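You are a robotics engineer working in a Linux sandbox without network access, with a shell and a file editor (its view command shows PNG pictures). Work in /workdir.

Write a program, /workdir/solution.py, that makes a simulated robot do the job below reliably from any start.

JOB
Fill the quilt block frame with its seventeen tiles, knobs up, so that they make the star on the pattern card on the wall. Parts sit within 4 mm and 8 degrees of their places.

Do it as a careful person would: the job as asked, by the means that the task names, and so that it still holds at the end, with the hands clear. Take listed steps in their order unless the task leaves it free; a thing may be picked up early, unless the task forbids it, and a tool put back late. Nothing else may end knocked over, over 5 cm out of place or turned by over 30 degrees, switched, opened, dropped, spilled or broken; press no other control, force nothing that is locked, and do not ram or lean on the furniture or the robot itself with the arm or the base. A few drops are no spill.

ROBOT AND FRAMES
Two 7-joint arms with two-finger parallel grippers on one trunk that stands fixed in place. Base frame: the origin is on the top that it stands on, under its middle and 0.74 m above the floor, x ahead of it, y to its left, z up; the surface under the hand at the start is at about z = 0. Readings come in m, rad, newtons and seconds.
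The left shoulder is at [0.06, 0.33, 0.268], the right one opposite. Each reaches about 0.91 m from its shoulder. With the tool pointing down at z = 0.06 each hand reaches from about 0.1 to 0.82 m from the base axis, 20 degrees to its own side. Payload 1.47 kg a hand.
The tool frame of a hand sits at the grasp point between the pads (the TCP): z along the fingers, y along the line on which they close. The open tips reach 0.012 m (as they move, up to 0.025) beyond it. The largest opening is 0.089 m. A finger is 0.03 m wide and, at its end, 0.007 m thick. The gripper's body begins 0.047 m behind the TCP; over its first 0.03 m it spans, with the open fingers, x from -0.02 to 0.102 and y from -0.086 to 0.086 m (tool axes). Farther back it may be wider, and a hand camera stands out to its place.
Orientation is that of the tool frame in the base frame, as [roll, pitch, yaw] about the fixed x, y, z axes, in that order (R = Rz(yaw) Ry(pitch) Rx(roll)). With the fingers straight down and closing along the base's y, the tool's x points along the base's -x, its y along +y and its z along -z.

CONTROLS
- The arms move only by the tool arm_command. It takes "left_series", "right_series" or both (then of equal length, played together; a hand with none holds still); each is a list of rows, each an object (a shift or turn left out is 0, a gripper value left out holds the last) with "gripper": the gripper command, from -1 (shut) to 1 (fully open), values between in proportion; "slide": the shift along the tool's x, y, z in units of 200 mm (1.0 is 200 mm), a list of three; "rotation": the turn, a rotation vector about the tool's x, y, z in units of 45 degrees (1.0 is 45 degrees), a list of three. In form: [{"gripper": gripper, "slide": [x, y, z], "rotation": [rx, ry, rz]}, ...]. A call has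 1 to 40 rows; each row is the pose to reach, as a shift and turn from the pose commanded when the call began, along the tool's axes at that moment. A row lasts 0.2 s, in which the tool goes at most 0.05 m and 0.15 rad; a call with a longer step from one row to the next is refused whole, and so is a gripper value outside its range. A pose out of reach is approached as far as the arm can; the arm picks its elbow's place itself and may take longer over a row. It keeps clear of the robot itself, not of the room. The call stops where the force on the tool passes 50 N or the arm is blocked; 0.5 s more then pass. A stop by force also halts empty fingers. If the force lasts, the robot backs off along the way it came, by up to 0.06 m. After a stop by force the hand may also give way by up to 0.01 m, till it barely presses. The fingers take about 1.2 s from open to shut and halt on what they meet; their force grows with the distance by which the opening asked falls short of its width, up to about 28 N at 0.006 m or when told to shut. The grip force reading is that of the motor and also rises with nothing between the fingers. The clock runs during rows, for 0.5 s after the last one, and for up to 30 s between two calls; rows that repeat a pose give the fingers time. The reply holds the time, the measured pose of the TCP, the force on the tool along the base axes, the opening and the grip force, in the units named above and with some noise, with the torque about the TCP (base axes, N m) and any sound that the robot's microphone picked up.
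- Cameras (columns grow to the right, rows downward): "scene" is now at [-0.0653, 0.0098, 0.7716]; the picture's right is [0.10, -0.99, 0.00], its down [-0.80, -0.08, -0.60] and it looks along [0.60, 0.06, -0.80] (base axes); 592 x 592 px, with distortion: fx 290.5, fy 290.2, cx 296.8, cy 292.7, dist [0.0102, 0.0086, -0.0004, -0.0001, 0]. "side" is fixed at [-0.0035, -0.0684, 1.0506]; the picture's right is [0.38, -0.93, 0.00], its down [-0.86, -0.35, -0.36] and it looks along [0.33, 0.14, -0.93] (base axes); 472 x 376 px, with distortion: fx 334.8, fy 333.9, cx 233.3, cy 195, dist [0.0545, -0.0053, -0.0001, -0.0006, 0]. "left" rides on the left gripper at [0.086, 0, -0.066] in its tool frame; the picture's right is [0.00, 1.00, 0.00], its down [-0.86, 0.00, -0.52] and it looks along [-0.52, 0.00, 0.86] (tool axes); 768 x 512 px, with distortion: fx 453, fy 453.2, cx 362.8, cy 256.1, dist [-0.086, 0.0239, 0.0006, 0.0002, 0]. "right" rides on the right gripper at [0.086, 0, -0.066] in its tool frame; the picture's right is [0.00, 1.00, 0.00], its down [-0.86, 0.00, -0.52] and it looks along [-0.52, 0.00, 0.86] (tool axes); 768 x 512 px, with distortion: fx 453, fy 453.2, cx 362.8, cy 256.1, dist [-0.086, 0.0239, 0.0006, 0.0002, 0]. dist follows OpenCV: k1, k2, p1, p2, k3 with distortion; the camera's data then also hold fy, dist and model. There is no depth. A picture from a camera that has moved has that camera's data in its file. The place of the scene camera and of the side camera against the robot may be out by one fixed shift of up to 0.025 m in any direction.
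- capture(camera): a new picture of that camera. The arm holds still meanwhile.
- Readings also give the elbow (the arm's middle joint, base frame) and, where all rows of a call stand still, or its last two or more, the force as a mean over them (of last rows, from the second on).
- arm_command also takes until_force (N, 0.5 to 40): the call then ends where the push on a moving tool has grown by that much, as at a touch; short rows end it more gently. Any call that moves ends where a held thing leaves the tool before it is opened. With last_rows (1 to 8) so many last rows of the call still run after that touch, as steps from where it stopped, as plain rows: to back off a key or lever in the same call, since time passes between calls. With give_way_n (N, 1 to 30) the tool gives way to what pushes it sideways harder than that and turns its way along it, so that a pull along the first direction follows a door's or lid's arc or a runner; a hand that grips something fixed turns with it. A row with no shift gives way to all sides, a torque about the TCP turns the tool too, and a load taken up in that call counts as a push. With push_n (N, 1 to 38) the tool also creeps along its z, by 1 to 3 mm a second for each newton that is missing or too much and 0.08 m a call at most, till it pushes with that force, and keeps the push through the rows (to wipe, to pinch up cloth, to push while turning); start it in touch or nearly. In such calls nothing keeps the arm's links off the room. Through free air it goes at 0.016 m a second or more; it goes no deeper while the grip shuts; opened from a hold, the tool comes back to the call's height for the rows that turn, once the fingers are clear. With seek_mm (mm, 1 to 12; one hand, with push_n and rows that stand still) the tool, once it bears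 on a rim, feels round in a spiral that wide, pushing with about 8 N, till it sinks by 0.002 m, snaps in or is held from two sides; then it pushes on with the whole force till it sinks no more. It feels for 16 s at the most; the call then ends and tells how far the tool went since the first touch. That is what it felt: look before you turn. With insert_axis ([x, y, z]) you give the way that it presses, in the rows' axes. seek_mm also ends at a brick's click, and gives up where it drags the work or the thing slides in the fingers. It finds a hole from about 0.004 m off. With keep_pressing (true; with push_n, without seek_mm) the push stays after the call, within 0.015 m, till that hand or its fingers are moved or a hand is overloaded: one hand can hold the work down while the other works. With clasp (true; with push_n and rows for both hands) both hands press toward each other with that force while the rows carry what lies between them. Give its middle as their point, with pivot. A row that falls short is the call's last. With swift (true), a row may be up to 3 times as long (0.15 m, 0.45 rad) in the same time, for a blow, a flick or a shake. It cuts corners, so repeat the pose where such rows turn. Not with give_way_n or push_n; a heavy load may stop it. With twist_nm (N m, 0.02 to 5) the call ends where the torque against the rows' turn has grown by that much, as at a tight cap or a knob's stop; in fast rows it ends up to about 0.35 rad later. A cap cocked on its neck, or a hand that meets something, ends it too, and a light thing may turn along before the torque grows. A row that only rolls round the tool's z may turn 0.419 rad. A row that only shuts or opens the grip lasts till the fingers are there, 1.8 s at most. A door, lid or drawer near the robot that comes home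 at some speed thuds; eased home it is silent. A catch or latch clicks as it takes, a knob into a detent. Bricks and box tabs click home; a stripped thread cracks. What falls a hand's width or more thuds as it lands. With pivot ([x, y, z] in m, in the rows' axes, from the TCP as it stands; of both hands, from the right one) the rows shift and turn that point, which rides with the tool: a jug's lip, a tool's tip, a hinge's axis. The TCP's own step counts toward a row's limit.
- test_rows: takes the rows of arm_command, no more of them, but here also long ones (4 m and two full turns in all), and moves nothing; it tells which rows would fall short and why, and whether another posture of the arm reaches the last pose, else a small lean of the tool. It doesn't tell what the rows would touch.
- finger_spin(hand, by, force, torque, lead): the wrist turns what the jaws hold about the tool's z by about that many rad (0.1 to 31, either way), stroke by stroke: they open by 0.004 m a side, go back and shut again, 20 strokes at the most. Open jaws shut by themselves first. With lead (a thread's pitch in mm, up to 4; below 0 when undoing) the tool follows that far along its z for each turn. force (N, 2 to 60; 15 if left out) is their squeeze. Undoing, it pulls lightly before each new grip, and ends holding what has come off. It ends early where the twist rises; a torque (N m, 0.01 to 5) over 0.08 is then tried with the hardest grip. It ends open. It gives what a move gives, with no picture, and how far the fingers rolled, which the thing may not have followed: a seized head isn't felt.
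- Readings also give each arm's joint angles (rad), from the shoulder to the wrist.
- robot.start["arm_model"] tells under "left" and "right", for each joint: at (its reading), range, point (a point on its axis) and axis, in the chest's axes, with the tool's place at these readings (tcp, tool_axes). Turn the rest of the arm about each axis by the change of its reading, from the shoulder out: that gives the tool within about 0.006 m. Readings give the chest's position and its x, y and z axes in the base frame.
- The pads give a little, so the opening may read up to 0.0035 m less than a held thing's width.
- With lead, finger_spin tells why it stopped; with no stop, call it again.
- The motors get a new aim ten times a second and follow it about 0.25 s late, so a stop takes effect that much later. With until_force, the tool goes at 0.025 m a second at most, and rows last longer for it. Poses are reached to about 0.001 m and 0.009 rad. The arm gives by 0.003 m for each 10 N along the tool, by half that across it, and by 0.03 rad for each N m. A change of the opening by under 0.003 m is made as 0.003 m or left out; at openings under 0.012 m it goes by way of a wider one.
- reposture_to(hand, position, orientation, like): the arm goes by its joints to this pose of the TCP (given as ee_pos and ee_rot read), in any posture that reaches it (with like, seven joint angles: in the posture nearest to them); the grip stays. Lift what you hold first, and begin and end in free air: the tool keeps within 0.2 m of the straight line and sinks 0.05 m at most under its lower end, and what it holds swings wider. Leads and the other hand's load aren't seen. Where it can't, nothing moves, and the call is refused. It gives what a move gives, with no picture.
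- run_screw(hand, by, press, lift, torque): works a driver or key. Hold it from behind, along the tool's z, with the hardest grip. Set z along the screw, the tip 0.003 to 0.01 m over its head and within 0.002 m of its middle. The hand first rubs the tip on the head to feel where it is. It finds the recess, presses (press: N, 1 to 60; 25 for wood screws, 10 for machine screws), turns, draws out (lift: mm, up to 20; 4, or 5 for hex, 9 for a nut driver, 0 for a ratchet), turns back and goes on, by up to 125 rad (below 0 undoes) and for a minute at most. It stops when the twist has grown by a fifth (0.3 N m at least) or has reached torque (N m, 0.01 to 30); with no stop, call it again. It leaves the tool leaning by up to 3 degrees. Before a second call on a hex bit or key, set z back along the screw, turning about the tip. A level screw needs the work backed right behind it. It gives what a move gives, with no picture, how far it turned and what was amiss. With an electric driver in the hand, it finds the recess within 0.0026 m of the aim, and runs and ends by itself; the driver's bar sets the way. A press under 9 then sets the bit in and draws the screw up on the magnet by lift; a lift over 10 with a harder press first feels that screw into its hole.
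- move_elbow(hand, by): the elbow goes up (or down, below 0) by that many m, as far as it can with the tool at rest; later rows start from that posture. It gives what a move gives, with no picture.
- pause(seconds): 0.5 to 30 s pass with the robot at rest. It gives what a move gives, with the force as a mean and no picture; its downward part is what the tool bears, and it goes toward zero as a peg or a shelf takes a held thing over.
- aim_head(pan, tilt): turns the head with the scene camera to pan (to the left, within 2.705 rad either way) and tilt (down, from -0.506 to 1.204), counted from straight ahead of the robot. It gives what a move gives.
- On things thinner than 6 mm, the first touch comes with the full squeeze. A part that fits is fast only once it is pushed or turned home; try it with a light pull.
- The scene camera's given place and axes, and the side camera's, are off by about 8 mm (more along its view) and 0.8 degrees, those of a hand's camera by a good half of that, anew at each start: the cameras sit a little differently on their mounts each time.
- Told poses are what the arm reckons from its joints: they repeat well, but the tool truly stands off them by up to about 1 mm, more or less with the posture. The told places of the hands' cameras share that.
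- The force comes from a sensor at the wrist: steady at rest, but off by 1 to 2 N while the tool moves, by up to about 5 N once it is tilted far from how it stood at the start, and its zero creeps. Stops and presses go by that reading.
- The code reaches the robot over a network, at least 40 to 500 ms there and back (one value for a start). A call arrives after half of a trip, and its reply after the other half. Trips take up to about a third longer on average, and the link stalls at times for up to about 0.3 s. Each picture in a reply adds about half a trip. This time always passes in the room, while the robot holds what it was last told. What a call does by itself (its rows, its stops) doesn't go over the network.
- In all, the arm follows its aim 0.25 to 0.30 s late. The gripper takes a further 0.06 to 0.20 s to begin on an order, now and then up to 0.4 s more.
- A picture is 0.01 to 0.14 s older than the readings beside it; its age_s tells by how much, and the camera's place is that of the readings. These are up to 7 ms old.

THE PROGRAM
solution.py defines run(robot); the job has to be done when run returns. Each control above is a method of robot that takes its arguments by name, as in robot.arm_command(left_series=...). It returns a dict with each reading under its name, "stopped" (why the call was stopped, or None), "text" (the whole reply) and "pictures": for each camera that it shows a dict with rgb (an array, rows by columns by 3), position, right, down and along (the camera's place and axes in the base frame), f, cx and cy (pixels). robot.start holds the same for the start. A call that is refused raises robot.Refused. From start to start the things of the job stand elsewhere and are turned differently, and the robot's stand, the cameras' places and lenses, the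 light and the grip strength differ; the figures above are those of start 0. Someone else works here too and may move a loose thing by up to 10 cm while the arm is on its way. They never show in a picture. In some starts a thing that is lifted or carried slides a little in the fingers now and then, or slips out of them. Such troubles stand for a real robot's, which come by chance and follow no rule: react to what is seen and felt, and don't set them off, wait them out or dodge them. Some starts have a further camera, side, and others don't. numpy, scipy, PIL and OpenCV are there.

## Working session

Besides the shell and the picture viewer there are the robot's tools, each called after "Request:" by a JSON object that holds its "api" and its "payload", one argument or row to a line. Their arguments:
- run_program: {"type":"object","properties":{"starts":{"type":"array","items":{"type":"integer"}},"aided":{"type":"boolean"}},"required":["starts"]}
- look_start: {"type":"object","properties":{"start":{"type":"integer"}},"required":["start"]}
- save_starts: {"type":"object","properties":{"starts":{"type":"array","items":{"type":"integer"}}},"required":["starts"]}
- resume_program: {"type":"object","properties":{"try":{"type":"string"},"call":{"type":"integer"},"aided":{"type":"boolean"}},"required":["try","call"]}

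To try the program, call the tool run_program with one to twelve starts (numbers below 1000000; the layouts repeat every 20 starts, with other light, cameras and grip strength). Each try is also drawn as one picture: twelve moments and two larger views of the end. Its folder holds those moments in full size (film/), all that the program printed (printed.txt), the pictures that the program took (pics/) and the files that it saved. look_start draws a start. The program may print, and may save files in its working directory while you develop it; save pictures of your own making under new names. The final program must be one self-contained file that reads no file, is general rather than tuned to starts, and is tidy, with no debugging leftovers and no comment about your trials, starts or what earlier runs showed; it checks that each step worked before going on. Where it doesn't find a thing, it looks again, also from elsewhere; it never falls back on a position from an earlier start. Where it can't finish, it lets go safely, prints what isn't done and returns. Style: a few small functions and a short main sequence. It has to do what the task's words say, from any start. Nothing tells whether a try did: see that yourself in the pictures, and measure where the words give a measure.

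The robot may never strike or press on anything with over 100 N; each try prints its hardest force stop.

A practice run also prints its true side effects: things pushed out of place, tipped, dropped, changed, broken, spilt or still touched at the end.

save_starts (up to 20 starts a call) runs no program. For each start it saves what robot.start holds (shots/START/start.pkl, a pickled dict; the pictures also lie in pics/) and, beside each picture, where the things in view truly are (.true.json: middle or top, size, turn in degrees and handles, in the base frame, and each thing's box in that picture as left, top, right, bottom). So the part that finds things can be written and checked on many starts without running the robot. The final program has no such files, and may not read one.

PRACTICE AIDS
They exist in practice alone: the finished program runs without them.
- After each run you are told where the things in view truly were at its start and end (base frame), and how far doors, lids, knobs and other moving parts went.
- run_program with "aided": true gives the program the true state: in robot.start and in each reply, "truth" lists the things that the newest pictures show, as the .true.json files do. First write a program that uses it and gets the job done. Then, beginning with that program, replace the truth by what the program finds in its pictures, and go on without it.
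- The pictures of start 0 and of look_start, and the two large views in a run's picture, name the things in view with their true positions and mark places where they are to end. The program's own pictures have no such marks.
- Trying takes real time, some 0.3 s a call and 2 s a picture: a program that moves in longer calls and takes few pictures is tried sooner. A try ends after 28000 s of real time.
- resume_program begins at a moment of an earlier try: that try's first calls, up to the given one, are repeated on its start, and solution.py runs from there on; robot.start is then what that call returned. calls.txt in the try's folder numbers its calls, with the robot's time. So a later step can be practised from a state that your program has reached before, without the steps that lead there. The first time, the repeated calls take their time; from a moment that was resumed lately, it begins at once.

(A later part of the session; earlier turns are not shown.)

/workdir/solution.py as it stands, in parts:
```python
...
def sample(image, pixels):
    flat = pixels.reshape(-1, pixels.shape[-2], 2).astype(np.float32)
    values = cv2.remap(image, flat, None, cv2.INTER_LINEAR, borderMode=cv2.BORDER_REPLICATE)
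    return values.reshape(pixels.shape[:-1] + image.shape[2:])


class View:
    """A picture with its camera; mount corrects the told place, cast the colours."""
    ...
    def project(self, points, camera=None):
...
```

View /workdir/runs/020_start71/film.png

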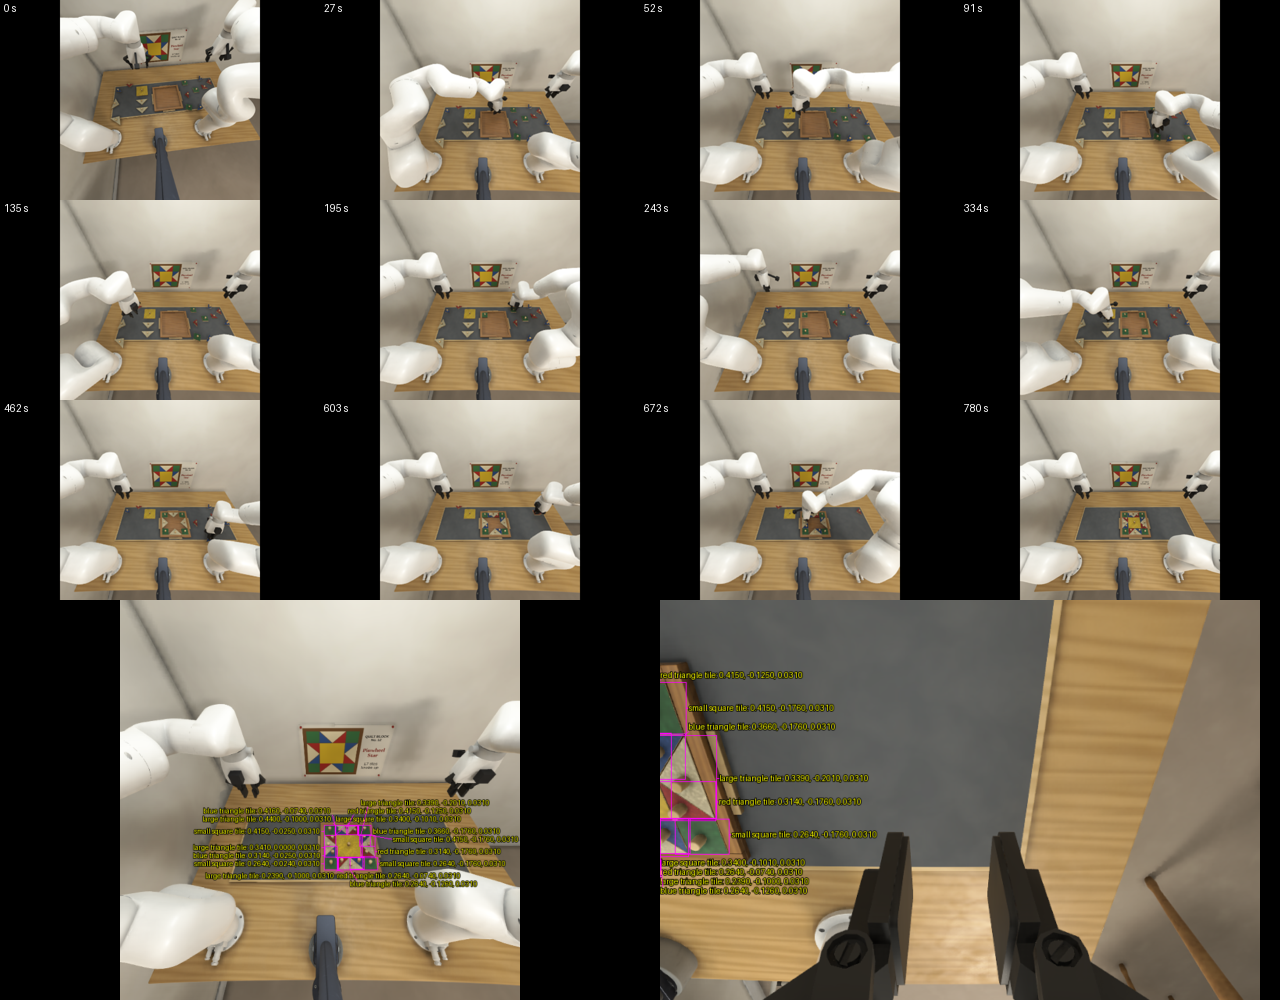

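Request:
{"api": "run_program", "payload": {
  "starts": [83,84,85,86,87,88,89,92,95,110,114,113]
}}

```text
start 83: the program ran to its end; ended at 542 s after 334 calls; force stops 0; side effects: none; picture: runs/021_start83/film.png
truly, at the start (base frame, m): large square tile middle [0.435, 0.21, 0.023], turned -90.0 degrees; small square tile middle [0.501, -0.051, 0.023], turned 66.0 degrees; large triangle tile middle [0.346, 0.215, 0.023], turned -45.0 degrees; blue triangle tile middle [0.549, 0.344, 0.013], turned -44.0 degrees; red triangle tile middle [0.446, 0.404, 0.023], turned 162.0 degrees; small square tile middle [0.219, -0.266, 0.023], turned 174.0 degrees; large triangle tile middle [0.225, 0.19, 0.023], turned 147.0 degrees; blue triangle tile middle [0.435, -0.247, 0.023], turned -178.0 degrees; red triangle tile middle [0.34, -0.177, 0.023], turned 119.0 degrees; small square tile middle [0.215, -0.365, 0.023], turned 125.0 degrees; large triangle tile middle [0.351, 0.399, 0.023], turned 70.0 degrees; blue triangle tile middle [0.464, -0.438, 0.023], turned -48.0 degrees; red triangle tile middle [0.297, -0.283, 0.023], turned 180.0 degrees; small square tile middle [0.489, -0.348, 0.023], turned 178.0 degrees; large triangle tile middle [0.194, 0.372, 0.023], turned 91.0 degrees; blue triangle tile middle [0.231, -0.171, 0.023], turned 46.0 degrees
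truly, at the end (base frame, m): large square tile middle [0.339, 0.0, 0.031], turned -91.0 degrees; small square tile middle [0.416, 0.076, 0.031], turned 90.0 degrees; large triangle tile middle [0.34, 0.1, 0.031], turned 45.0 degrees; blue triangle tile middle [0.365, -0.075, 0.031], turned -179.0 degrees; red triangle tile middle [0.264, 0.026, 0.031], turned 180.0 degrees; small square tile middle [0.264, 0.076, 0.031], turned 180.0 degrees; large triangle tile middle [0.44, 0.0, 0.031], turned -45.0 degrees; blue triangle tile middle [0.315, 0.076, 0.031], turned 0.0 degrees; red triangle tile middle [0.415, -0.026, 0.031], turned 0.0 degrees; small square tile middle [0.416, -0.076, 0.031], turned 180.0 degrees; large triangle tile middle [0.34, -0.1, 0.031], turned -135.0 degrees; blue triangle tile middle [0.264, -0.026, 0.031], turned 90.0 degrees; red triangle tile middle [0.365, 0.076, 0.031], turned 89.0 degrees; small square tile middle [0.264, -0.076, 0.031], turned -90.0 degrees; large triangle tile middle [0.24, 0.0, 0.031], turned 135.0 degrees; blue triangle tile middle [0.416, 0.026, 0.031], turned -90.0 degrees
Done: all seventeen tiles sit in the frame as on the card.

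start 84: the program ran to its end; ended at 632 s after 333 calls; force stops 0; side effects: none; picture: runs/021_start84/film.png
truly, at the start (base frame, m): large square tile middle [0.393, 0.112, 0.023], turned 11.0 degrees; small square tile middle [0.469, -0.151, 0.023], turned -135.0 degrees; large triangle tile middle [0.119, 0.07, 0.018], turned -176.0 degrees; blue triangle tile middle [0.392, 0.34, 0.023], turned -149.0 degrees; red triangle tile middle [0.47, 0.257, 0.023], turned 2.0 degrees; small square tile middle [0.276, -0.384, 0.023], turned 114.0 degrees; large triangle tile middle [0.227, 0.117, 0.023], turned 71.0 degrees; blue triangle tile middle [0.338, -0.547, 0.023], turned -125.0 degrees; red triangle tile middle [0.408, -0.27, 0.023], turned -150.0 degrees; small square tile middle [0.188, -0.29, 0.023], turned -90.0 degrees; large triangle tile middle [0.294, 0.26, 0.023], turned 90.0 degrees; blue triangle tile middle [0.273, -0.277, 0.023], turned 0.0 degrees; red triangle tile middle [0.467, -0.467, 0.023], turned 12.0 degrees; small square tile middle [0.201, -0.499, 0.023], turned -114.0 degrees; large triangle tile middle [0.287, 0.359, 0.023], turned 28.0 degrees; blue triangle tile middle [0.19, -0.364, 0.023], turned 0.0 degrees
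truly, at the end (base frame, m): large square tile middle [0.29, -0.101, 0.031], turned 0.0 degrees; small square tile middle [0.365, -0.024, 0.031], turned -90.0 degrees; large triangle tile middle [0.29, 0.0, 0.031], turned 45.0 degrees; blue triangle tile middle [0.315, -0.176, 0.031], turned 180.0 degrees; red triangle tile middle [0.214, -0.074, 0.031], turned 180.0 degrees; small square tile middle [0.214, -0.176, 0.031], turned 180.0 degrees; large triangle tile middle [0.39, -0.099, 0.031], turned -45.0 degrees; blue triangle tile middle [0.215, -0.126, 0.031], turned 91.0 degrees; red triangle tile middle [0.365, -0.125, 0.031], turned 1.0 degrees; small square tile middle [0.215, -0.024, 0.031], turned -1.0 degrees; large triangle tile middle [0.19, -0.101, 0.031], turned 135.0 degrees; blue triangle tile middle [0.365, -0.074, 0.031], turned -90.0 degrees; red triangle tile middle [0.263, -0.176, 0.031], turned -90.0 degrees; small square tile middle [0.366, -0.176, 0.031], turned 0.0 degrees; large triangle tile middle [0.29, -0.2, 0.031], turned -135.0 degrees; blue triangle tile middle [0.264, -0.026, 0.031], turned -1.0 degrees
Done: all seventeen tiles sit in the frame as on the card.

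start 85: the program ran to its end; ended at 707 s after 420 calls; force stops 0; side effects: none; picture: runs/021_start85/film.png
truly, at the start (base frame, m): large square tile middle [0.502, 0.206, 0.023], turned -112.0 degrees; small square tile middle [0.512, -0.174, 0.023], turned -146.0 degrees; large triangle tile middle [0.293, 0.17, 0.023], turned -101.0 degrees; blue triangle tile middle [0.407, 0.471, 0.02], turned 106.0 degrees; red triangle tile middle [0.499, 0.333, 0.023], turned 26.0 degrees; small square tile middle [0.484, -0.387, 0.023], turned 100.0 degrees; large triangle tile middle [0.169, 0.021, 0.018], turned 173.0 degrees; blue triangle tile middle [0.463, -0.274, 0.023], turned 72.0 degrees; red triangle tile middle [0.397, -0.182, 0.023], turned 90.0 degrees; small square tile middle [0.237, -0.411, 0.023], turned 36.0 degrees; large triangle tile middle [0.172, 0.204, 0.013], turned 134.0 degrees; blue triangle tile middle [0.323, -0.177, 0.023], turned 0.0 degrees; red triangle tile middle [0.297, -0.283, 0.023], turned 180.0 degrees; small square tile middle [0.315, -0.36, 0.023], turned -90.0 degrees; large triangle tile middle [0.226, 0.35, 0.023], turned 135.0 degrees; blue triangle tile middle [0.193, -0.274, 0.023], turned 161.0 degrees
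truly, at the end (base frame, m): large square tile middle [0.34, 0.0, 0.031], turned -179.0 degrees; small square tile middle [0.415, 0.076, 0.031], turned -90.0 degrees; large triangle tile middle [0.34, 0.101, 0.031], turned 45.0 degrees; blue triangle tile middle [0.366, -0.075, 0.031], turned -179.0 degrees; red triangle tile middle [0.264, 0.026, 0.031], turned 180.0 degrees; small square tile middle [0.264, 0.076, 0.031], turned 180.0 degrees; large triangle tile middle [0.44, 0.0, 0.031], turned -45.0 degrees; blue triangle tile middle [0.264, -0.025, 0.031], turned 90.0 degrees; red triangle tile middle [0.416, -0.026, 0.031], turned 0.0 degrees; small square tile middle [0.415, -0.075, 0.031], turned 90.0 degrees; large triangle tile middle [0.24, 0.0, 0.031], turned 135.0 degrees; blue triangle tile middle [0.415, 0.025, 0.031], turned -91.0 degrees; red triangle tile middle [0.366, 0.076, 0.031], turned 89.0 degrees; small square tile middle [0.264, -0.075, 0.031], turned 0.0 degrees; large triangle tile middle [0.34, -0.1, 0.031], turned -135.0 degrees; blue triangle tile middle [0.314, 0.076, 0.031], turned 0.0 degrees
Looking again: the fingers missed a green square
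Looking again: a blue triangle has to be set down and gripped anew
Done: all seventeen tiles sit in the frame as on the card.

start 86: the program ran to its end; ended at 694 s after 419 calls; force stops 0; side effects: none; picture: runs/021_start86/film.png
truly, at the start (base frame, m): large square tile middle [0.435, 0.21, 0.023], turned -90.0 degrees; small square tile middle [0.512, -0.045, 0.023], turned 49.0 degrees; large triangle tile middle [0.291, 0.236, 0.023], turned -81.0 degrees; blue triangle tile middle [0.448, 0.453, 0.023], turned 26.0 degrees; red triangle tile middle [0.511, 0.36, 0.023], turned 37.0 degrees; small square tile middle [0.331, -0.402, 0.023], turned 180.0 degrees; large triangle tile middle [0.184, 0.231, 0.02], turned 179.0 degrees; blue triangle tile middle [0.523, -0.287, 0.022], turned 142.0 degrees; red triangle tile middle [0.397, -0.182, 0.023], turned 90.0 degrees; small square tile middle [0.238, -0.19, 0.023], turned -90.0 degrees; large triangle tile middle [0.352, 0.329, 0.023], turned -9.0 degrees; blue triangle tile middle [0.323, -0.177, 0.023], turned 0.0 degrees; red triangle tile middle [0.498, -0.409, 0.023], turned -98.0 degrees; small square tile middle [0.251, -0.354, 0.023], turned -150.0 degrees; large triangle tile middle [0.204, 0.349, 0.023], turned 89.0 degrees; blue triangle tile middle [0.213, -0.269, 0.023], turned -40.0 degrees
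truly, at the end (base frame, m): large square tile middle [0.34, 0.001, 0.031], turned -91.0 degrees; small square tile middle [0.416, 0.076, 0.031], turned 90.0 degrees; large triangle tile middle [0.441, 0.0, 0.031], turned -45.0 degrees; blue triangle tile middle [0.366, -0.076, 0.031], turned -180.0 degrees; red triangle tile middle [0.265, 0.025, 0.031], turned -180.0 degrees; small square tile middle [0.416, -0.076, 0.031], turned -90.0 degrees; large triangle tile middle [0.34, 0.1, 0.031], turned 45.0 degrees; blue triangle tile middle [0.265, -0.026, 0.031], turned 89.0 degrees; red triangle tile middle [0.417, -0.026, 0.031], turned -1.0 degrees; small square tile middle [0.265, 0.076, 0.031], turned -89.0 degrees; large triangle tile middle [0.24, 0.0, 0.031], turned 135.0 degrees; blue triangle tile middle [0.416, 0.025, 0.031], turned -91.0 degrees; red triangle tile middle [0.315, -0.075, 0.031], turned -89.0 degrees; small square tile middle [0.266, -0.075, 0.031], turned -90.0 degrees; large triangle tile middle [0.341, -0.1, 0.031], turned -135.0 degrees; blue triangle tile middle [0.315, 0.076, 0.031], turned 1.0 degrees
Looking again: the fingers missed a green square
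Looking again: a cream triangle has to be set down and gripped anew
Done: all seventeen tiles sit in the frame as on the card.

start 87: the program ran to its end; ended at 681 s after 459 calls; force stops 0; side effects: none; picture: runs/021_start87/film.png
truly, at the start (base frame, m): large square tile middle [0.435, 0.26, 0.023], turned -90.0 degrees; small square tile middle [0.475, -0.14, 0.023], turned -90.0 degrees; large triangle tile middle [0.346, 0.265, 0.023], turned -45.0 degrees; blue triangle tile middle [0.422, 0.497, 0.023], turned 4.0 degrees; red triangle tile middle [0.311, 0.499, 0.023], turned -73.0 degrees; small square tile middle [0.304, -0.142, 0.023], turned 92.0 degrees; large triangle tile middle [0.167, 0.25, 0.018], turned 173.0 degrees; blue triangle tile middle [0.55, -0.222, 0.013], turned -63.0 degrees; red triangle tile middle [0.397, -0.132, 0.023], turned 90.0 degrees; small square tile middle [0.219, -0.145, 0.023], turned 88.0 degrees; large triangle tile middle [0.526, 0.471, 0.022], turned 53.0 degrees; blue triangle tile middle [0.373, -0.389, 0.023], turned 96.0 degrees; red triangle tile middle [0.288, -0.26, 0.023], turned 152.0 degrees; small square tile middle [0.212, -0.259, 0.023], turned 176.0 degrees; large triangle tile middle [0.321, 0.394, 0.023], turned -54.0 degrees; blue triangle tile middle [0.22, -0.339, 0.023], turned -78.0 degrees
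truly, at the end (base frame, m): large square tile middle [0.34, 0.05, 0.031], turned -91.0 degrees; small square tile middle [0.264, 0.126, 0.031], turned -90.0 degrees; large triangle tile middle [0.44, 0.05, 0.031], turned -45.0 degrees; blue triangle tile middle [0.264, 0.024, 0.031], turned 91.0 degrees; red triangle tile middle [0.315, -0.026, 0.031], turned -90.0 degrees; small square tile middle [0.416, 0.126, 0.031], turned 90.0 degrees; large triangle tile middle [0.34, 0.15, 0.031], turned 45.0 degrees; blue triangle tile middle [0.416, 0.076, 0.031], turned -89.0 degrees; red triangle tile middle [0.416, 0.024, 0.031], turned -1.0 degrees; small square tile middle [0.264, -0.026, 0.031], turned 90.0 degrees; large triangle tile middle [0.339, -0.05, 0.031], turned -135.0 degrees; blue triangle tile middle [0.366, -0.025, 0.031], turned 180.0 degrees; red triangle tile middle [0.366, 0.126, 0.031], turned 90.0 degrees; small square tile middle [0.416, -0.026, 0.031], turned 180.0 degrees; large triangle tile middle [0.24, 0.051, 0.031], turned 135.0 degrees; blue triangle tile middle [0.314, 0.126, 0.031], turned 0.0 degrees
Looking again: the left arm fell short: stopped (left hand): the held thing left the tool; the commanded pose is now the measured one
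Looking again: the fingers missed a cream triangle
Looking again: the right arm fell short: stopped in row 6 (right hand): the held thing left the tool; the commanded pose is now the measured one
Done: all seventeen tiles sit in the frame as on the card.

start 88: the program ran to its end; ended at 598 s after 375 calls; force stops 0; side effects: none; picture: runs/021_start88/film.png
truly, at the start (base frame, m): large square tile middle [0.435, 0.21, 0.023], turned -90.0 degrees; small square tile middle [0.51, -0.059, 0.023], turned -80.0 degrees; large triangle tile middle [0.346, 0.215, 0.023], turned -45.0 degrees; blue triangle tile middle [0.393, 0.447, 0.023], turned -128.0 degrees; red triangle tile middle [0.35, 0.372, 0.023], turned -173.0 degrees; small square tile middle [0.317, -0.182, 0.023], turned -171.0 degrees; large triangle tile middle [0.239, 0.189, 0.023], turned -111.0 degrees; blue triangle tile middle [0.473, -0.273, 0.023], turned -90.0 degrees; red triangle tile middle [0.501, -0.136, 0.023], turned 103.0 degrees; small square tile middle [0.22, -0.184, 0.023], turned 13.0 degrees; large triangle tile middle [0.269, 0.451, 0.023], turned 5.0 degrees; blue triangle tile middle [0.52, -0.348, 0.023], turned 11.0 degrees; red triangle tile middle [0.377, -0.315, 0.023], turned -96.0 degrees; small square tile middle [0.26, -0.35, 0.023], turned 92.0 degrees; large triangle tile middle [0.176, 0.329, 0.019], turned 89.0 degrees; blue triangle tile middle [0.206, -0.27, 0.023], turned 28.0 degrees
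truly, at the end (base frame, m): large square tile middle [0.34, 0.0, 0.031], turned -91.0 degrees; small square tile middle [0.265, 0.076, 0.031], turned -90.0 degrees; large triangle tile middle [0.34, 0.1, 0.031], turned 45.0 degrees; blue triangle tile middle [0.366, -0.076, 0.031], turned -179.0 degrees; red triangle tile middle [0.264, 0.026, 0.031], turned 179.0 degrees; small square tile middle [0.415, 0.076, 0.031], turned -180.0 degrees; large triangle tile middle [0.44, 0.0, 0.031], turned -45.0 degrees; blue triangle tile middle [0.416, 0.026, 0.031], turned -89.0 degrees; red triangle tile middle [0.416, -0.025, 0.031], turned 0.0 degrees; small square tile middle [0.265, -0.075, 0.031], turned 0.0 degrees; large triangle tile middle [0.34, -0.1, 0.031], turned -135.0 degrees; blue triangle tile middle [0.264, -0.025, 0.031], turned 90.0 degrees; red triangle tile middle [0.365, 0.076, 0.031], turned 90.0 degrees; small square tile middle [0.416, -0.076, 0.031], turned 90.0 degrees; large triangle tile middle [0.24, 0.0, 0.031], turned 135.0 degrees; blue triangle tile middle [0.314, 0.076, 0.031], turned 0.0 degrees
Looking again: the fingers missed a cream triangle
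Done: all seventeen tiles sit in the frame as on the card.

start 89: the program ran to its end; ended at 577 s after 380 calls; force stops 0; side effects: none; picture: runs/021_start89/film.png
truly, at the start (base frame, m): large square tile middle [0.435, 0.21, 0.023], turned -90.0 degrees; small square tile middle [0.503, -0.09, 0.023], turned 100.0 degrees; large triangle tile middle [0.434, 0.447, 0.023], turned -22.0 degrees; blue triangle tile middle [0.339, 0.32, 0.023], turned -172.0 degrees; red triangle tile middle [0.537, 0.391, 0.019], turned -115.0 degrees; small square tile middle [0.488, -0.383, 0.023], turned -168.0 degrees; large triangle tile middle [0.271, 0.215, 0.023], turned -45.0 degrees; blue triangle tile middle [0.473, -0.273, 0.023], turned -90.0 degrees; red triangle tile middle [0.46, -0.2, 0.023], turned -131.0 degrees; small square tile middle [0.183, -0.166, 0.02], turned 39.0 degrees; large triangle tile middle [0.278, 0.452, 0.023], turned 79.0 degrees; blue triangle tile middle [0.323, -0.177, 0.023], turned 0.0 degrees; red triangle tile middle [0.275, -0.289, 0.023], turned -42.0 degrees; small square tile middle [0.365, -0.456, 0.023], turned 111.0 degrees; large triangle tile middle [0.172, 0.38, 0.018], turned 178.0 degrees; blue triangle tile middle [0.241, -0.372, 0.023], turned -46.0 degrees
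truly, at the end (base frame, m): large square tile middle [0.34, 0.0, 0.031], turned -91.0 degrees; small square tile middle [0.416, 0.075, 0.031], turned 90.0 degrees; large triangle tile middle [0.34, -0.101, 0.031], turned -135.0 degrees; blue triangle tile middle [0.264, -0.026, 0.031], turned 92.0 degrees; red triangle tile middle [0.314, -0.076, 0.031], turned -91.0 degrees; small square tile middle [0.265, -0.076, 0.031], turned -90.0 degrees; large triangle tile middle [0.44, -0.001, 0.031], turned -45.0 degrees; blue triangle tile middle [0.314, 0.075, 0.031], turned 0.0 degrees; red triangle tile middle [0.416, -0.026, 0.031], turned 0.0 degrees; small square tile middle [0.265, 0.075, 0.031], turned 91.0 degrees; large triangle tile middle [0.24, 0.001, 0.031], turned 135.0 degrees; blue triangle tile middle [0.416, 0.025, 0.031], turned -91.0 degrees; red triangle tile middle [0.366, 0.075, 0.031], turned 90.0 degrees; small square tile middle [0.416, -0.076, 0.031], turned -180.0 degrees; large triangle tile middle [0.34, 0.1, 0.031], turned 45.0 degrees; blue triangle tile middle [0.367, -0.075, 0.031], turned -180.0 degrees
Looking again: the fingers missed a red triangle
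Done: all seventeen tiles sit in the frame as on the card.

start 92: the program ran to its end; ended at 633 s after 375 calls; force stops 0; side effects: none; picture: runs/021_start92/film.png
truly, at the start (base frame, m): large square tile middle [0.435, 0.21, 0.023], turned -90.0 degrees; small square tile middle [0.475, -0.19, 0.023], turned -90.0 degrees; large triangle tile middle [0.346, 0.215, 0.023], turned -45.0 degrees; blue triangle tile middle [0.426, 0.42, 0.023], turned 128.0 degrees; red triangle tile middle [0.468, 0.307, 0.023], turned -90.0 degrees; small square tile middle [0.404, -0.35, 0.023], turned 125.0 degrees; large triangle tile middle [0.271, 0.215, 0.023], turned -45.0 degrees; blue triangle tile middle [0.535, -0.264, 0.019], turned -1.0 degrees; red triangle tile middle [0.397, -0.182, 0.023], turned 90.0 degrees; small square tile middle [0.183, -0.209, 0.019], turned 17.0 degrees; large triangle tile middle [0.331, 0.481, 0.018], turned 68.0 degrees; blue triangle tile middle [0.422, -0.428, 0.023], turned 106.0 degrees; red triangle tile middle [0.297, -0.283, 0.023], turned 180.0 degrees; small square tile middle [0.315, -0.36, 0.023], turned -90.0 degrees; large triangle tile middle [0.192, 0.326, 0.023], turned 118.0 degrees; blue triangle tile middle [0.224, -0.328, 0.023], turned -131.0 degrees
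truly, at the end (base frame, m): large square tile middle [0.34, -0.001, 0.031], turned -91.0 degrees; small square tile middle [0.416, 0.075, 0.031], turned -90.0 degrees; large triangle tile middle [0.44, 0.0, 0.031], turned -45.0 degrees; blue triangle tile middle [0.264, -0.025, 0.031], turned 90.0 degrees; red triangle tile middle [0.264, 0.025, 0.031], turned 179.0 degrees; small square tile middle [0.264, -0.076, 0.031], turned 180.0 degrees; large triangle tile middle [0.34, 0.1, 0.031], turned 45.0 degrees; blue triangle tile middle [0.315, 0.075, 0.031], turned 0.0 degrees; red triangle tile middle [0.416, -0.026, 0.031], turned -1.0 degrees; small square tile middle [0.264, 0.076, 0.031], turned 0.0 degrees; large triangle tile middle [0.34, -0.101, 0.031], turned -135.0 degrees; blue triangle tile middle [0.365, -0.075, 0.031], turned 180.0 degrees; red triangle tile middle [0.366, 0.075, 0.031], turned 89.0 degrees; small square tile middle [0.415, -0.076, 0.031], turned -90.0 degrees; large triangle tile middle [0.24, 0.0, 0.031], turned 135.0 degrees; blue triangle tile middle [0.416, 0.024, 0.031], turned -90.0 degrees
Looking again: the fingers missed a red triangle
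Done: all seventeen tiles sit in the frame as on the card.

start 95: the program ran to its end; ended at 577 s after 376 calls; force stops 0; side effects: none; picture: runs/021_start95/film.png
truly, at the start (base frame, m): large square tile middle [0.435, 0.26, 0.023], turned -90.0 degrees; small square tile middle [0.475, -0.14, 0.023], turned -90.0 degrees; large triangle tile middle [0.346, 0.265, 0.023], turned -45.0 degrees; blue triangle tile middle [0.434, 0.486, 0.023], turned -3.0 degrees; red triangle tile middle [0.514, 0.421, 0.023], turned -109.0 degrees; small square tile middle [0.242, -0.344, 0.023], turned -91.0 degrees; large triangle tile middle [0.232, 0.267, 0.023], turned -91.0 degrees; blue triangle tile middle [0.532, -0.3, 0.02], turned -122.0 degrees; red triangle tile middle [0.521, 0.068, 0.023], turned -34.0 degrees; small square tile middle [0.238, -0.14, 0.023], turned -90.0 degrees; large triangle tile middle [0.309, 0.4, 0.023], turned 135.0 degrees; blue triangle tile middle [0.323, -0.127, 0.023], turned 0.0 degrees; red triangle tile middle [0.397, -0.175, 0.023], turned 56.0 degrees; small square tile middle [0.315, -0.31, 0.023], turned -90.0 degrees; large triangle tile middle [0.252, 0.519, 0.023], turned 35.0 degrees; blue triangle tile middle [0.198, -0.261, 0.022], turned -124.0 degrees
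truly, at the end (base frame, m): large square tile middle [0.339, 0.051, 0.031], turned -91.0 degrees; small square tile middle [0.264, 0.126, 0.031], turned 0.0 degrees; large triangle tile middle [0.44, 0.051, 0.031], turned -45.0 degrees; blue triangle tile middle [0.366, -0.025, 0.031], turned 179.0 degrees; red triangle tile middle [0.314, -0.025, 0.031], turned -91.0 degrees; small square tile middle [0.416, -0.025, 0.031], turned -90.0 degrees; large triangle tile middle [0.34, 0.151, 0.031], turned 45.0 degrees; blue triangle tile middle [0.264, 0.025, 0.031], turned 90.0 degrees; red triangle tile middle [0.416, 0.025, 0.031], turned -1.0 degrees; small square tile middle [0.415, 0.126, 0.031], turned -90.0 degrees; large triangle tile middle [0.24, 0.05, 0.031], turned 135.0 degrees; blue triangle tile middle [0.416, 0.076, 0.031], turned -90.0 degrees; red triangle tile middle [0.365, 0.126, 0.031], turned 90.0 degrees; small square tile middle [0.264, -0.025, 0.031], turned 0.0 degrees; large triangle tile middle [0.341, -0.05, 0.031], turned -135.0 degrees; blue triangle tile middle [0.316, 0.126, 0.031], turned 0.0 degrees
Looking again: the fingers missed a green square
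Done: all seventeen tiles sit in the frame as on the card.

start 110: the program ran to its end; ended at 500 s after 334 calls; force stops 0; side effects: none; picture: runs/021_start110/film.png
truly, at the start (base frame, m): large square tile middle [0.435, 0.26, 0.023], turned -90.0 degrees; small square tile middle [0.503, 0.045, 0.023], turned 89.0 degrees; large triangle tile middle [0.346, 0.265, 0.023], turned -45.0 degrees; blue triangle tile middle [0.431, 0.451, 0.023], turned -97.0 degrees; red triangle tile middle [0.468, 0.357, 0.023], turned -90.0 degrees; small square tile middle [0.385, -0.22, 0.023], turned -90.0 degrees; large triangle tile middle [0.271, 0.265, 0.023], turned -45.0 degrees; blue triangle tile middle [0.48, -0.234, 0.023], turned 118.0 degrees; red triangle tile middle [0.397, -0.132, 0.023], turned 90.0 degrees; small square tile middle [0.21, -0.149, 0.023], turned -59.0 degrees; large triangle tile middle [0.297, 0.519, 0.023], turned 21.0 degrees; blue triangle tile middle [0.259, -0.383, 0.023], turned 91.0 degrees; red triangle tile middle [0.214, -0.301, 0.023], turned 39.0 degrees; small square tile middle [0.314, -0.196, 0.023], turned -158.0 degrees; large triangle tile middle [0.226, 0.4, 0.023], turned 135.0 degrees; blue triangle tile middle [0.496, -0.357, 0.023], turned -59.0 degrees
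truly, at the end (base frame, m): large square tile middle [0.339, 0.049, 0.031], turned -91.0 degrees; small square tile middle [0.415, 0.125, 0.031], turned 90.0 degrees; large triangle tile middle [0.44, 0.049, 0.031], turned -45.0 degrees; blue triangle tile middle [0.313, 0.125, 0.031], turned 0.0 degrees; red triangle tile middle [0.365, 0.126, 0.031], turned 89.0 degrees; small square tile middle [0.415, -0.026, 0.031], turned -90.0 degrees; large triangle tile middle [0.339, 0.15, 0.031], turned 45.0 degrees; blue triangle tile middle [0.415, 0.074, 0.031], turned -90.0 degrees; red triangle tile middle [0.415, 0.024, 0.031], turned 0.0 degrees; small square tile middle [0.264, 0.126, 0.031], turned 0.0 degrees; large triangle tile middle [0.34, -0.051, 0.031], turned -135.0 degrees; blue triangle tile middle [0.365, -0.026, 0.031], turned -180.0 degrees; red triangle tile middle [0.264, 0.075, 0.031], turned 179.0 degrees; small square tile middle [0.264, -0.026, 0.031], turned -90.0 degrees; large triangle tile middle [0.239, 0.05, 0.031], turned 135.0 degrees; blue triangle tile middle [0.264, 0.024, 0.031], turned 90.0 degrees
Done: all seventeen tiles sit in the frame as on the card.

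start 114: the program ran to its end; ended at 657 s after 434 calls; force stops 0; side effects: none; picture: runs/021_start114/film.png
truly, at the start (base frame, m): large square tile middle [0.385, 0.11, 0.023], turned -90.0 degrees; small square tile middle [0.425, -0.29, 0.023], turned -90.0 degrees; large triangle tile middle [0.296, 0.115, 0.023], turned -45.0 degrees; blue triangle tile middle [0.453, 0.279, 0.023], turned -41.0 degrees; red triangle tile middle [0.322, 0.361, 0.023], turned 48.0 degrees; small square tile middle [0.243, -0.53, 0.023], turned 88.0 degrees; large triangle tile middle [0.159, 0.113, 0.023], turned -173.0 degrees; blue triangle tile middle [0.423, -0.373, 0.023], turned -90.0 degrees; red triangle tile middle [0.347, -0.282, 0.023], turned 90.0 degrees; small square tile middle [0.164, -0.295, 0.023], turned -91.0 degrees; large triangle tile middle [0.259, 0.25, 0.023], turned 135.0 degrees; blue triangle tile middle [0.158, -0.477, 0.023], turned -118.0 degrees; red triangle tile middle [0.216, -0.37, 0.023], turned 8.0 degrees; small square tile middle [0.265, -0.46, 0.023], turned -90.0 degrees; large triangle tile middle [0.148, 0.216, 0.022], turned -16.0 degrees; blue triangle tile middle [0.438, -0.48, 0.023], turned -167.0 degrees
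truly, at the end (base frame, m): large square tile middle [0.289, -0.1, 0.031], turned -90.0 degrees; small square tile middle [0.366, -0.025, 0.031], turned -90.0 degrees; large triangle tile middle [0.39, -0.1, 0.031], turned -45.0 degrees; blue triangle tile middle [0.315, -0.176, 0.031], turned 179.0 degrees; red triangle tile middle [0.264, -0.176, 0.031], turned -90.0 degrees; small square tile middle [0.215, -0.176, 0.031], turned -180.0 degrees; large triangle tile middle [0.29, 0.0, 0.031], turned 45.0 degrees; blue triangle tile middle [0.366, -0.074, 0.031], turned -90.0 degrees; red triangle tile middle [0.366, -0.126, 0.031], turned -1.0 degrees; small square tile middle [0.366, -0.176, 0.031], turned -90.0 degrees; large triangle tile middle [0.19, -0.101, 0.031], turned 135.0 degrees; blue triangle tile middle [0.264, -0.024, 0.031], turned 1.0 degrees; red triangle tile middle [0.315, -0.025, 0.031], turned 90.0 degrees; small square tile middle [0.214, -0.025, 0.031], turned 0.0 degrees; large triangle tile middle [0.29, -0.2, 0.031], turned -135.0 degrees; blue triangle tile middle [0.214, -0.126, 0.031], turned 90.0 degrees
Looking again: a green square is not seen where it was
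Looking again: a cream triangle is seen in a new place each time
Done: all seventeen tiles sit in the frame as on the card.

start 113: the program ran to its end; ended at 605 s after 389 calls; force stops 0; side effects: none; picture: runs/021_start113/film.png
truly, at the start (base frame, m): large square tile middle [0.435, 0.21, 0.023], turned -90.0 degrees; small square tile middle [0.475, -0.19, 0.023], turned -90.0 degrees; large triangle tile middle [0.346, 0.215, 0.023], turned -45.0 degrees; blue triangle tile middle [0.384, 0.448, 0.023], turned -169.0 degrees; red triangle tile middle [0.55, 0.265, 0.0], turned -83.0 degrees; small square tile middle [0.228, -0.358, 0.023], turned -34.0 degrees; large triangle tile middle [0.224, 0.229, 0.023], turned 18.0 degrees; blue triangle tile middle [0.452, -0.262, 0.023], turned 30.0 degrees; red triangle tile middle [0.397, -0.182, 0.023], turned 90.0 degrees; small square tile middle [0.185, -0.173, 0.02], turned -27.0 degrees; large triangle tile middle [0.309, 0.35, 0.023], turned 135.0 degrees; blue triangle tile middle [0.316, -0.182, 0.023], turned -150.0 degrees; red triangle tile middle [0.297, -0.283, 0.023], turned 180.0 degrees; small square tile middle [0.415, -0.448, 0.023], turned -15.0 degrees; large triangle tile middle [0.177, 0.364, 0.019], turned 176.0 degrees; blue triangle tile middle [0.488, -0.359, 0.023], turned 42.0 degrees
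truly, at the end (base frame, m): large square tile middle [0.34, 0.0, 0.031], turned -91.0 degrees; small square tile middle [0.416, 0.076, 0.031], turned -90.0 degrees; large triangle tile middle [0.441, -0.001, 0.031], turned -45.0 degrees; blue triangle tile middle [0.366, -0.076, 0.031], turned 179.0 degrees; red triangle tile middle [0.415, -0.027, 0.031], turned 0.0 degrees; small square tile middle [0.265, -0.076, 0.031], turned 0.0 degrees; large triangle tile middle [0.341, 0.1, 0.031], turned 45.0 degrees; blue triangle tile middle [0.314, 0.076, 0.031], turned 1.0 degrees; red triangle tile middle [0.366, 0.076, 0.031], turned 90.0 degrees; small square tile middle [0.265, 0.075, 0.031], turned 0.0 degrees; large triangle tile middle [0.24, 0.0, 0.031], turned 135.0 degrees; blue triangle tile middle [0.416, 0.026, 0.031], turned -91.0 degrees; red triangle tile middle [0.265, 0.026, 0.031], turned -180.0 degrees; small square tile middle [0.416, -0.076, 0.031], turned 0.0 degrees; large triangle tile middle [0.341, -0.1, 0.031], turned -135.0 degrees; blue triangle tile middle [0.265, -0.025, 0.031], turned 90.0 degrees
Looking again: a red triangle has to be set down and gripped anew
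Done: all seventeen tiles sit in the frame as on the card.
```

```bash
cd /workdir && ls runs/021_start83; ls runs/021_start83/pics | head -8; ls runs/021_start83/pics | tail -8; cat runs/021_start83/out.txt | cut -c1-300; for s in 83 84 85 86 87 88 89 92 95 110 113 114; do cmp solution.py runs/021_start$s/solution.py; ls runs/021_start$s/pics/*.png | wc -l; done
```

```text
calls.txt
film
film.png
pics
printed.txt
solution.py
000_left.json
000_left.png
000_right.json
000_right.png
000_scene.json
000_scene.png
000_side.json
000_side.png
368_left.json
368_left.png
372_left.json
372_left.png
374_left.json
374_left.png
376_left.json
376_left.png
84
83
116
116
132
100
101
100
101
84
100
120cat: runs/021_start83/out.txt: No such file or directory
```

```bash
cd /workdir/tmp && cat > chk.py <<'E'
import sys, glob, json, numpy as np, cv2
sys.dont_write_bytecode=True
sys.path.insert(0,'/workdir')
import solution as S
from PIL import Image
frames={83:(.34,0),84:(.29,-.1),85:(.34,0),86:(.34,0),87:(.34,.05),88:(.34,0),89:(.34,0),92:(.34,0),95:(.34,.05),110:(.34,.05),113:(.34,0),114:(.29,-.1)}
def load(p):
    d=json.load(open(p[:-4]+'.json')); d['rgb']=np.array(Image.open(p).convert('RGB')); return d
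cells=[]
for s,(fx,fy) in frames.items():
    pics=sorted(glob.glob(f'/workdir/runs/021_start{s}/pics/*.png'))
    sc=load([p for p in pics if 'scene' in p][-1])
    if s==83: print([k for k in sc])
    h=load([p for p in pics if 'left' in p or 'right' in p][-2])
    v=S.View(sc)
    z,y=np.mgrid[0.48:0.0:300j, fy+0.3:fy-0.3:340j]
    card=S.sample(sc['rgb'],v.project(np.stack([np.full_like(z,fx+.41),y,z],-1)))
    v=S.View(h)
    x,y=np.mgrid[fx+.125:fx-.125:300j, fy+.125:fy-.125:300j]
    top=S.sample(h['rgb'],v.project(np.stack([x,y,np.full_like(x,.026)],-1)))
    c=np.ascontiguousarray(np.hstack([card,top])); cv2.putText(c,str(s),(5,25),0,0.9,(0,0,0),2); cells.append(c)
for k in range(2):
    c=cells[6*k:6*k+6]
    Image.fromarray(np.vstack([np.hstack(c[i:i+2]) for i in (0,2,4)])).save(f'chk{k}.png')
E
python3 chk.py
```

```text
['position', 'right', 'down', 'along', 'f', 'cx', 'cy', 'fy', 'dist', 'model', 'age_s', 'rgb']
```

View /workdir/tmp/chk0.png

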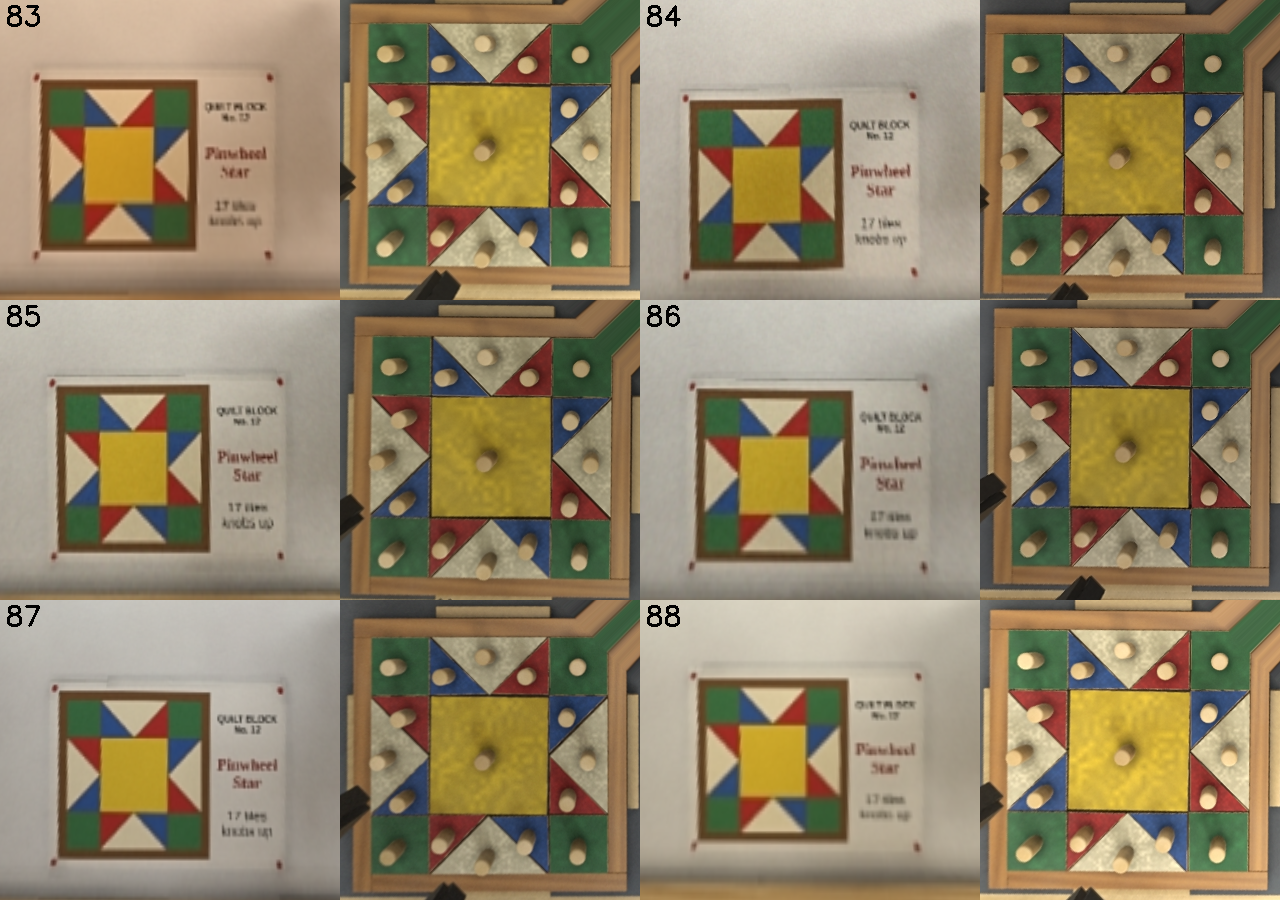

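View /workdir/tmp/chk1.png

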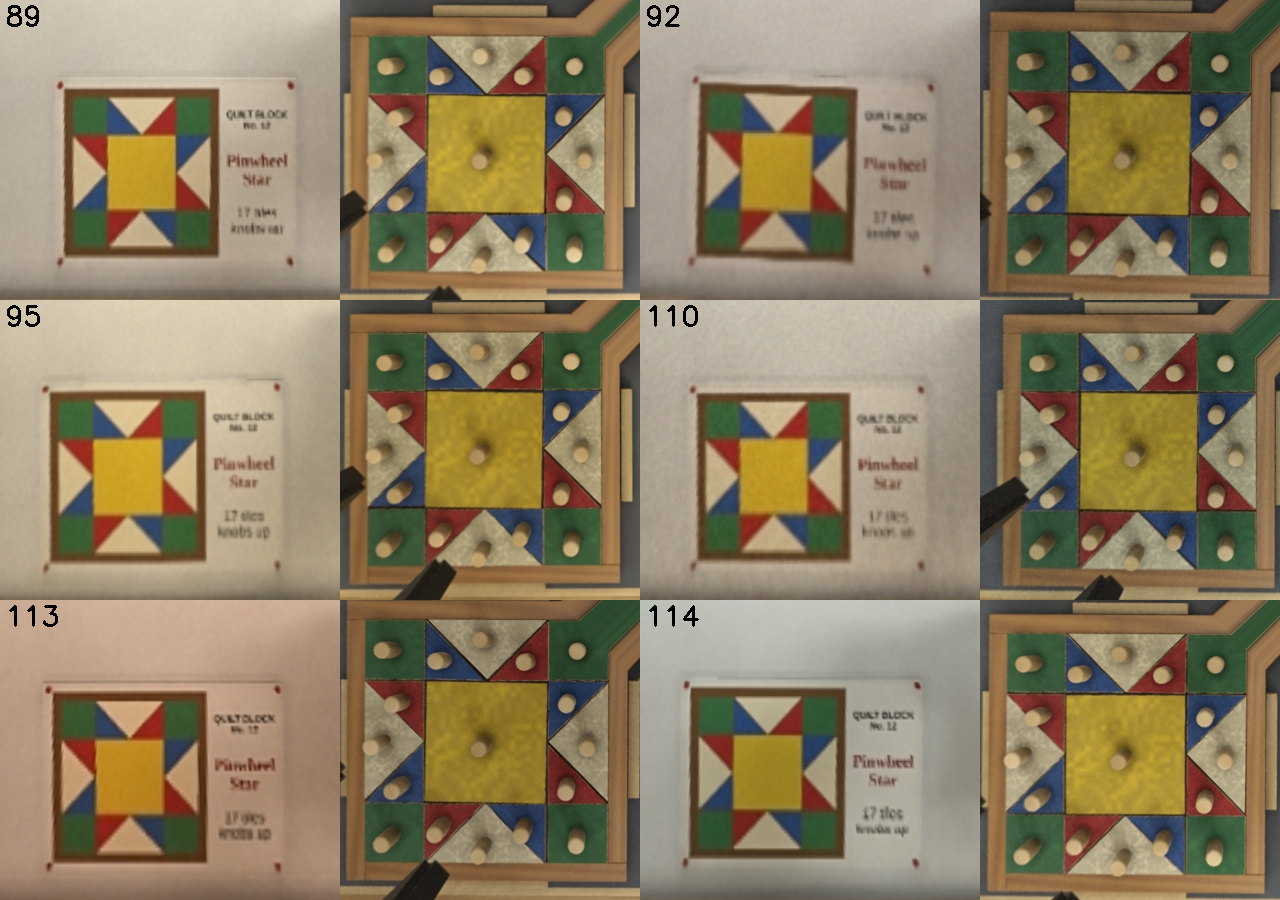

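```bash
cd /workdir && sed -n 60,110p runs/021_start85/calls.txt | cut -c1-220
```

```text
60 86.6 s capture
61 89.0 s arm_command
62 91.5 s arm_command
63 92.8 s arm_command
64 94.7 s arm_command
65 97.0 s reposture_to
66 97.2 s capture
67 99.0 s arm_command
68 103.2 s arm_command
69 104.9 s arm_command
70 106.2 s arm_command
71 107.5 s arm_command
72 109.2 s arm_command
73 109.4 s capture
74 113.0 s reposture_to
75 113.2 s capture
76 114.8 s arm_command
77 118.1 s arm_command
78 119.6 s arm_command
79 121.2 s arm_command
80 122.8 s arm_command
81 124.1 s arm_command
82 125.8 s arm_command
83 128.4 s reposture_to
84 128.6 s capture
85 131.1 s reposture_to
86 131.2 s capture
87 133.7 s reposture_to
88 133.9 s capture
89 137.4 s reposture_to
90 140.7 s reposture_to
91 140.9 s capture
92 143.1 s reposture_to
93 143.3 s capture
94 144.9 s reposture_to
95 145.1 s capture
96 152.4 s reposture_to
97 152.6 s capture
98 158.9 s reposture_to
99 159.1 s capture
100 161.0 s reposture_to
101 161.2 s capture
102 164.3 s reposture_to
103 167.7 s reposture_to
104 167.9 s capture
105 169.6 s reposture_to
106 169.7 s capture
107 171.3 s reposture_to
108 171.6 s capture
109 178.1 s reposture_to
110 178.3 s capture
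```

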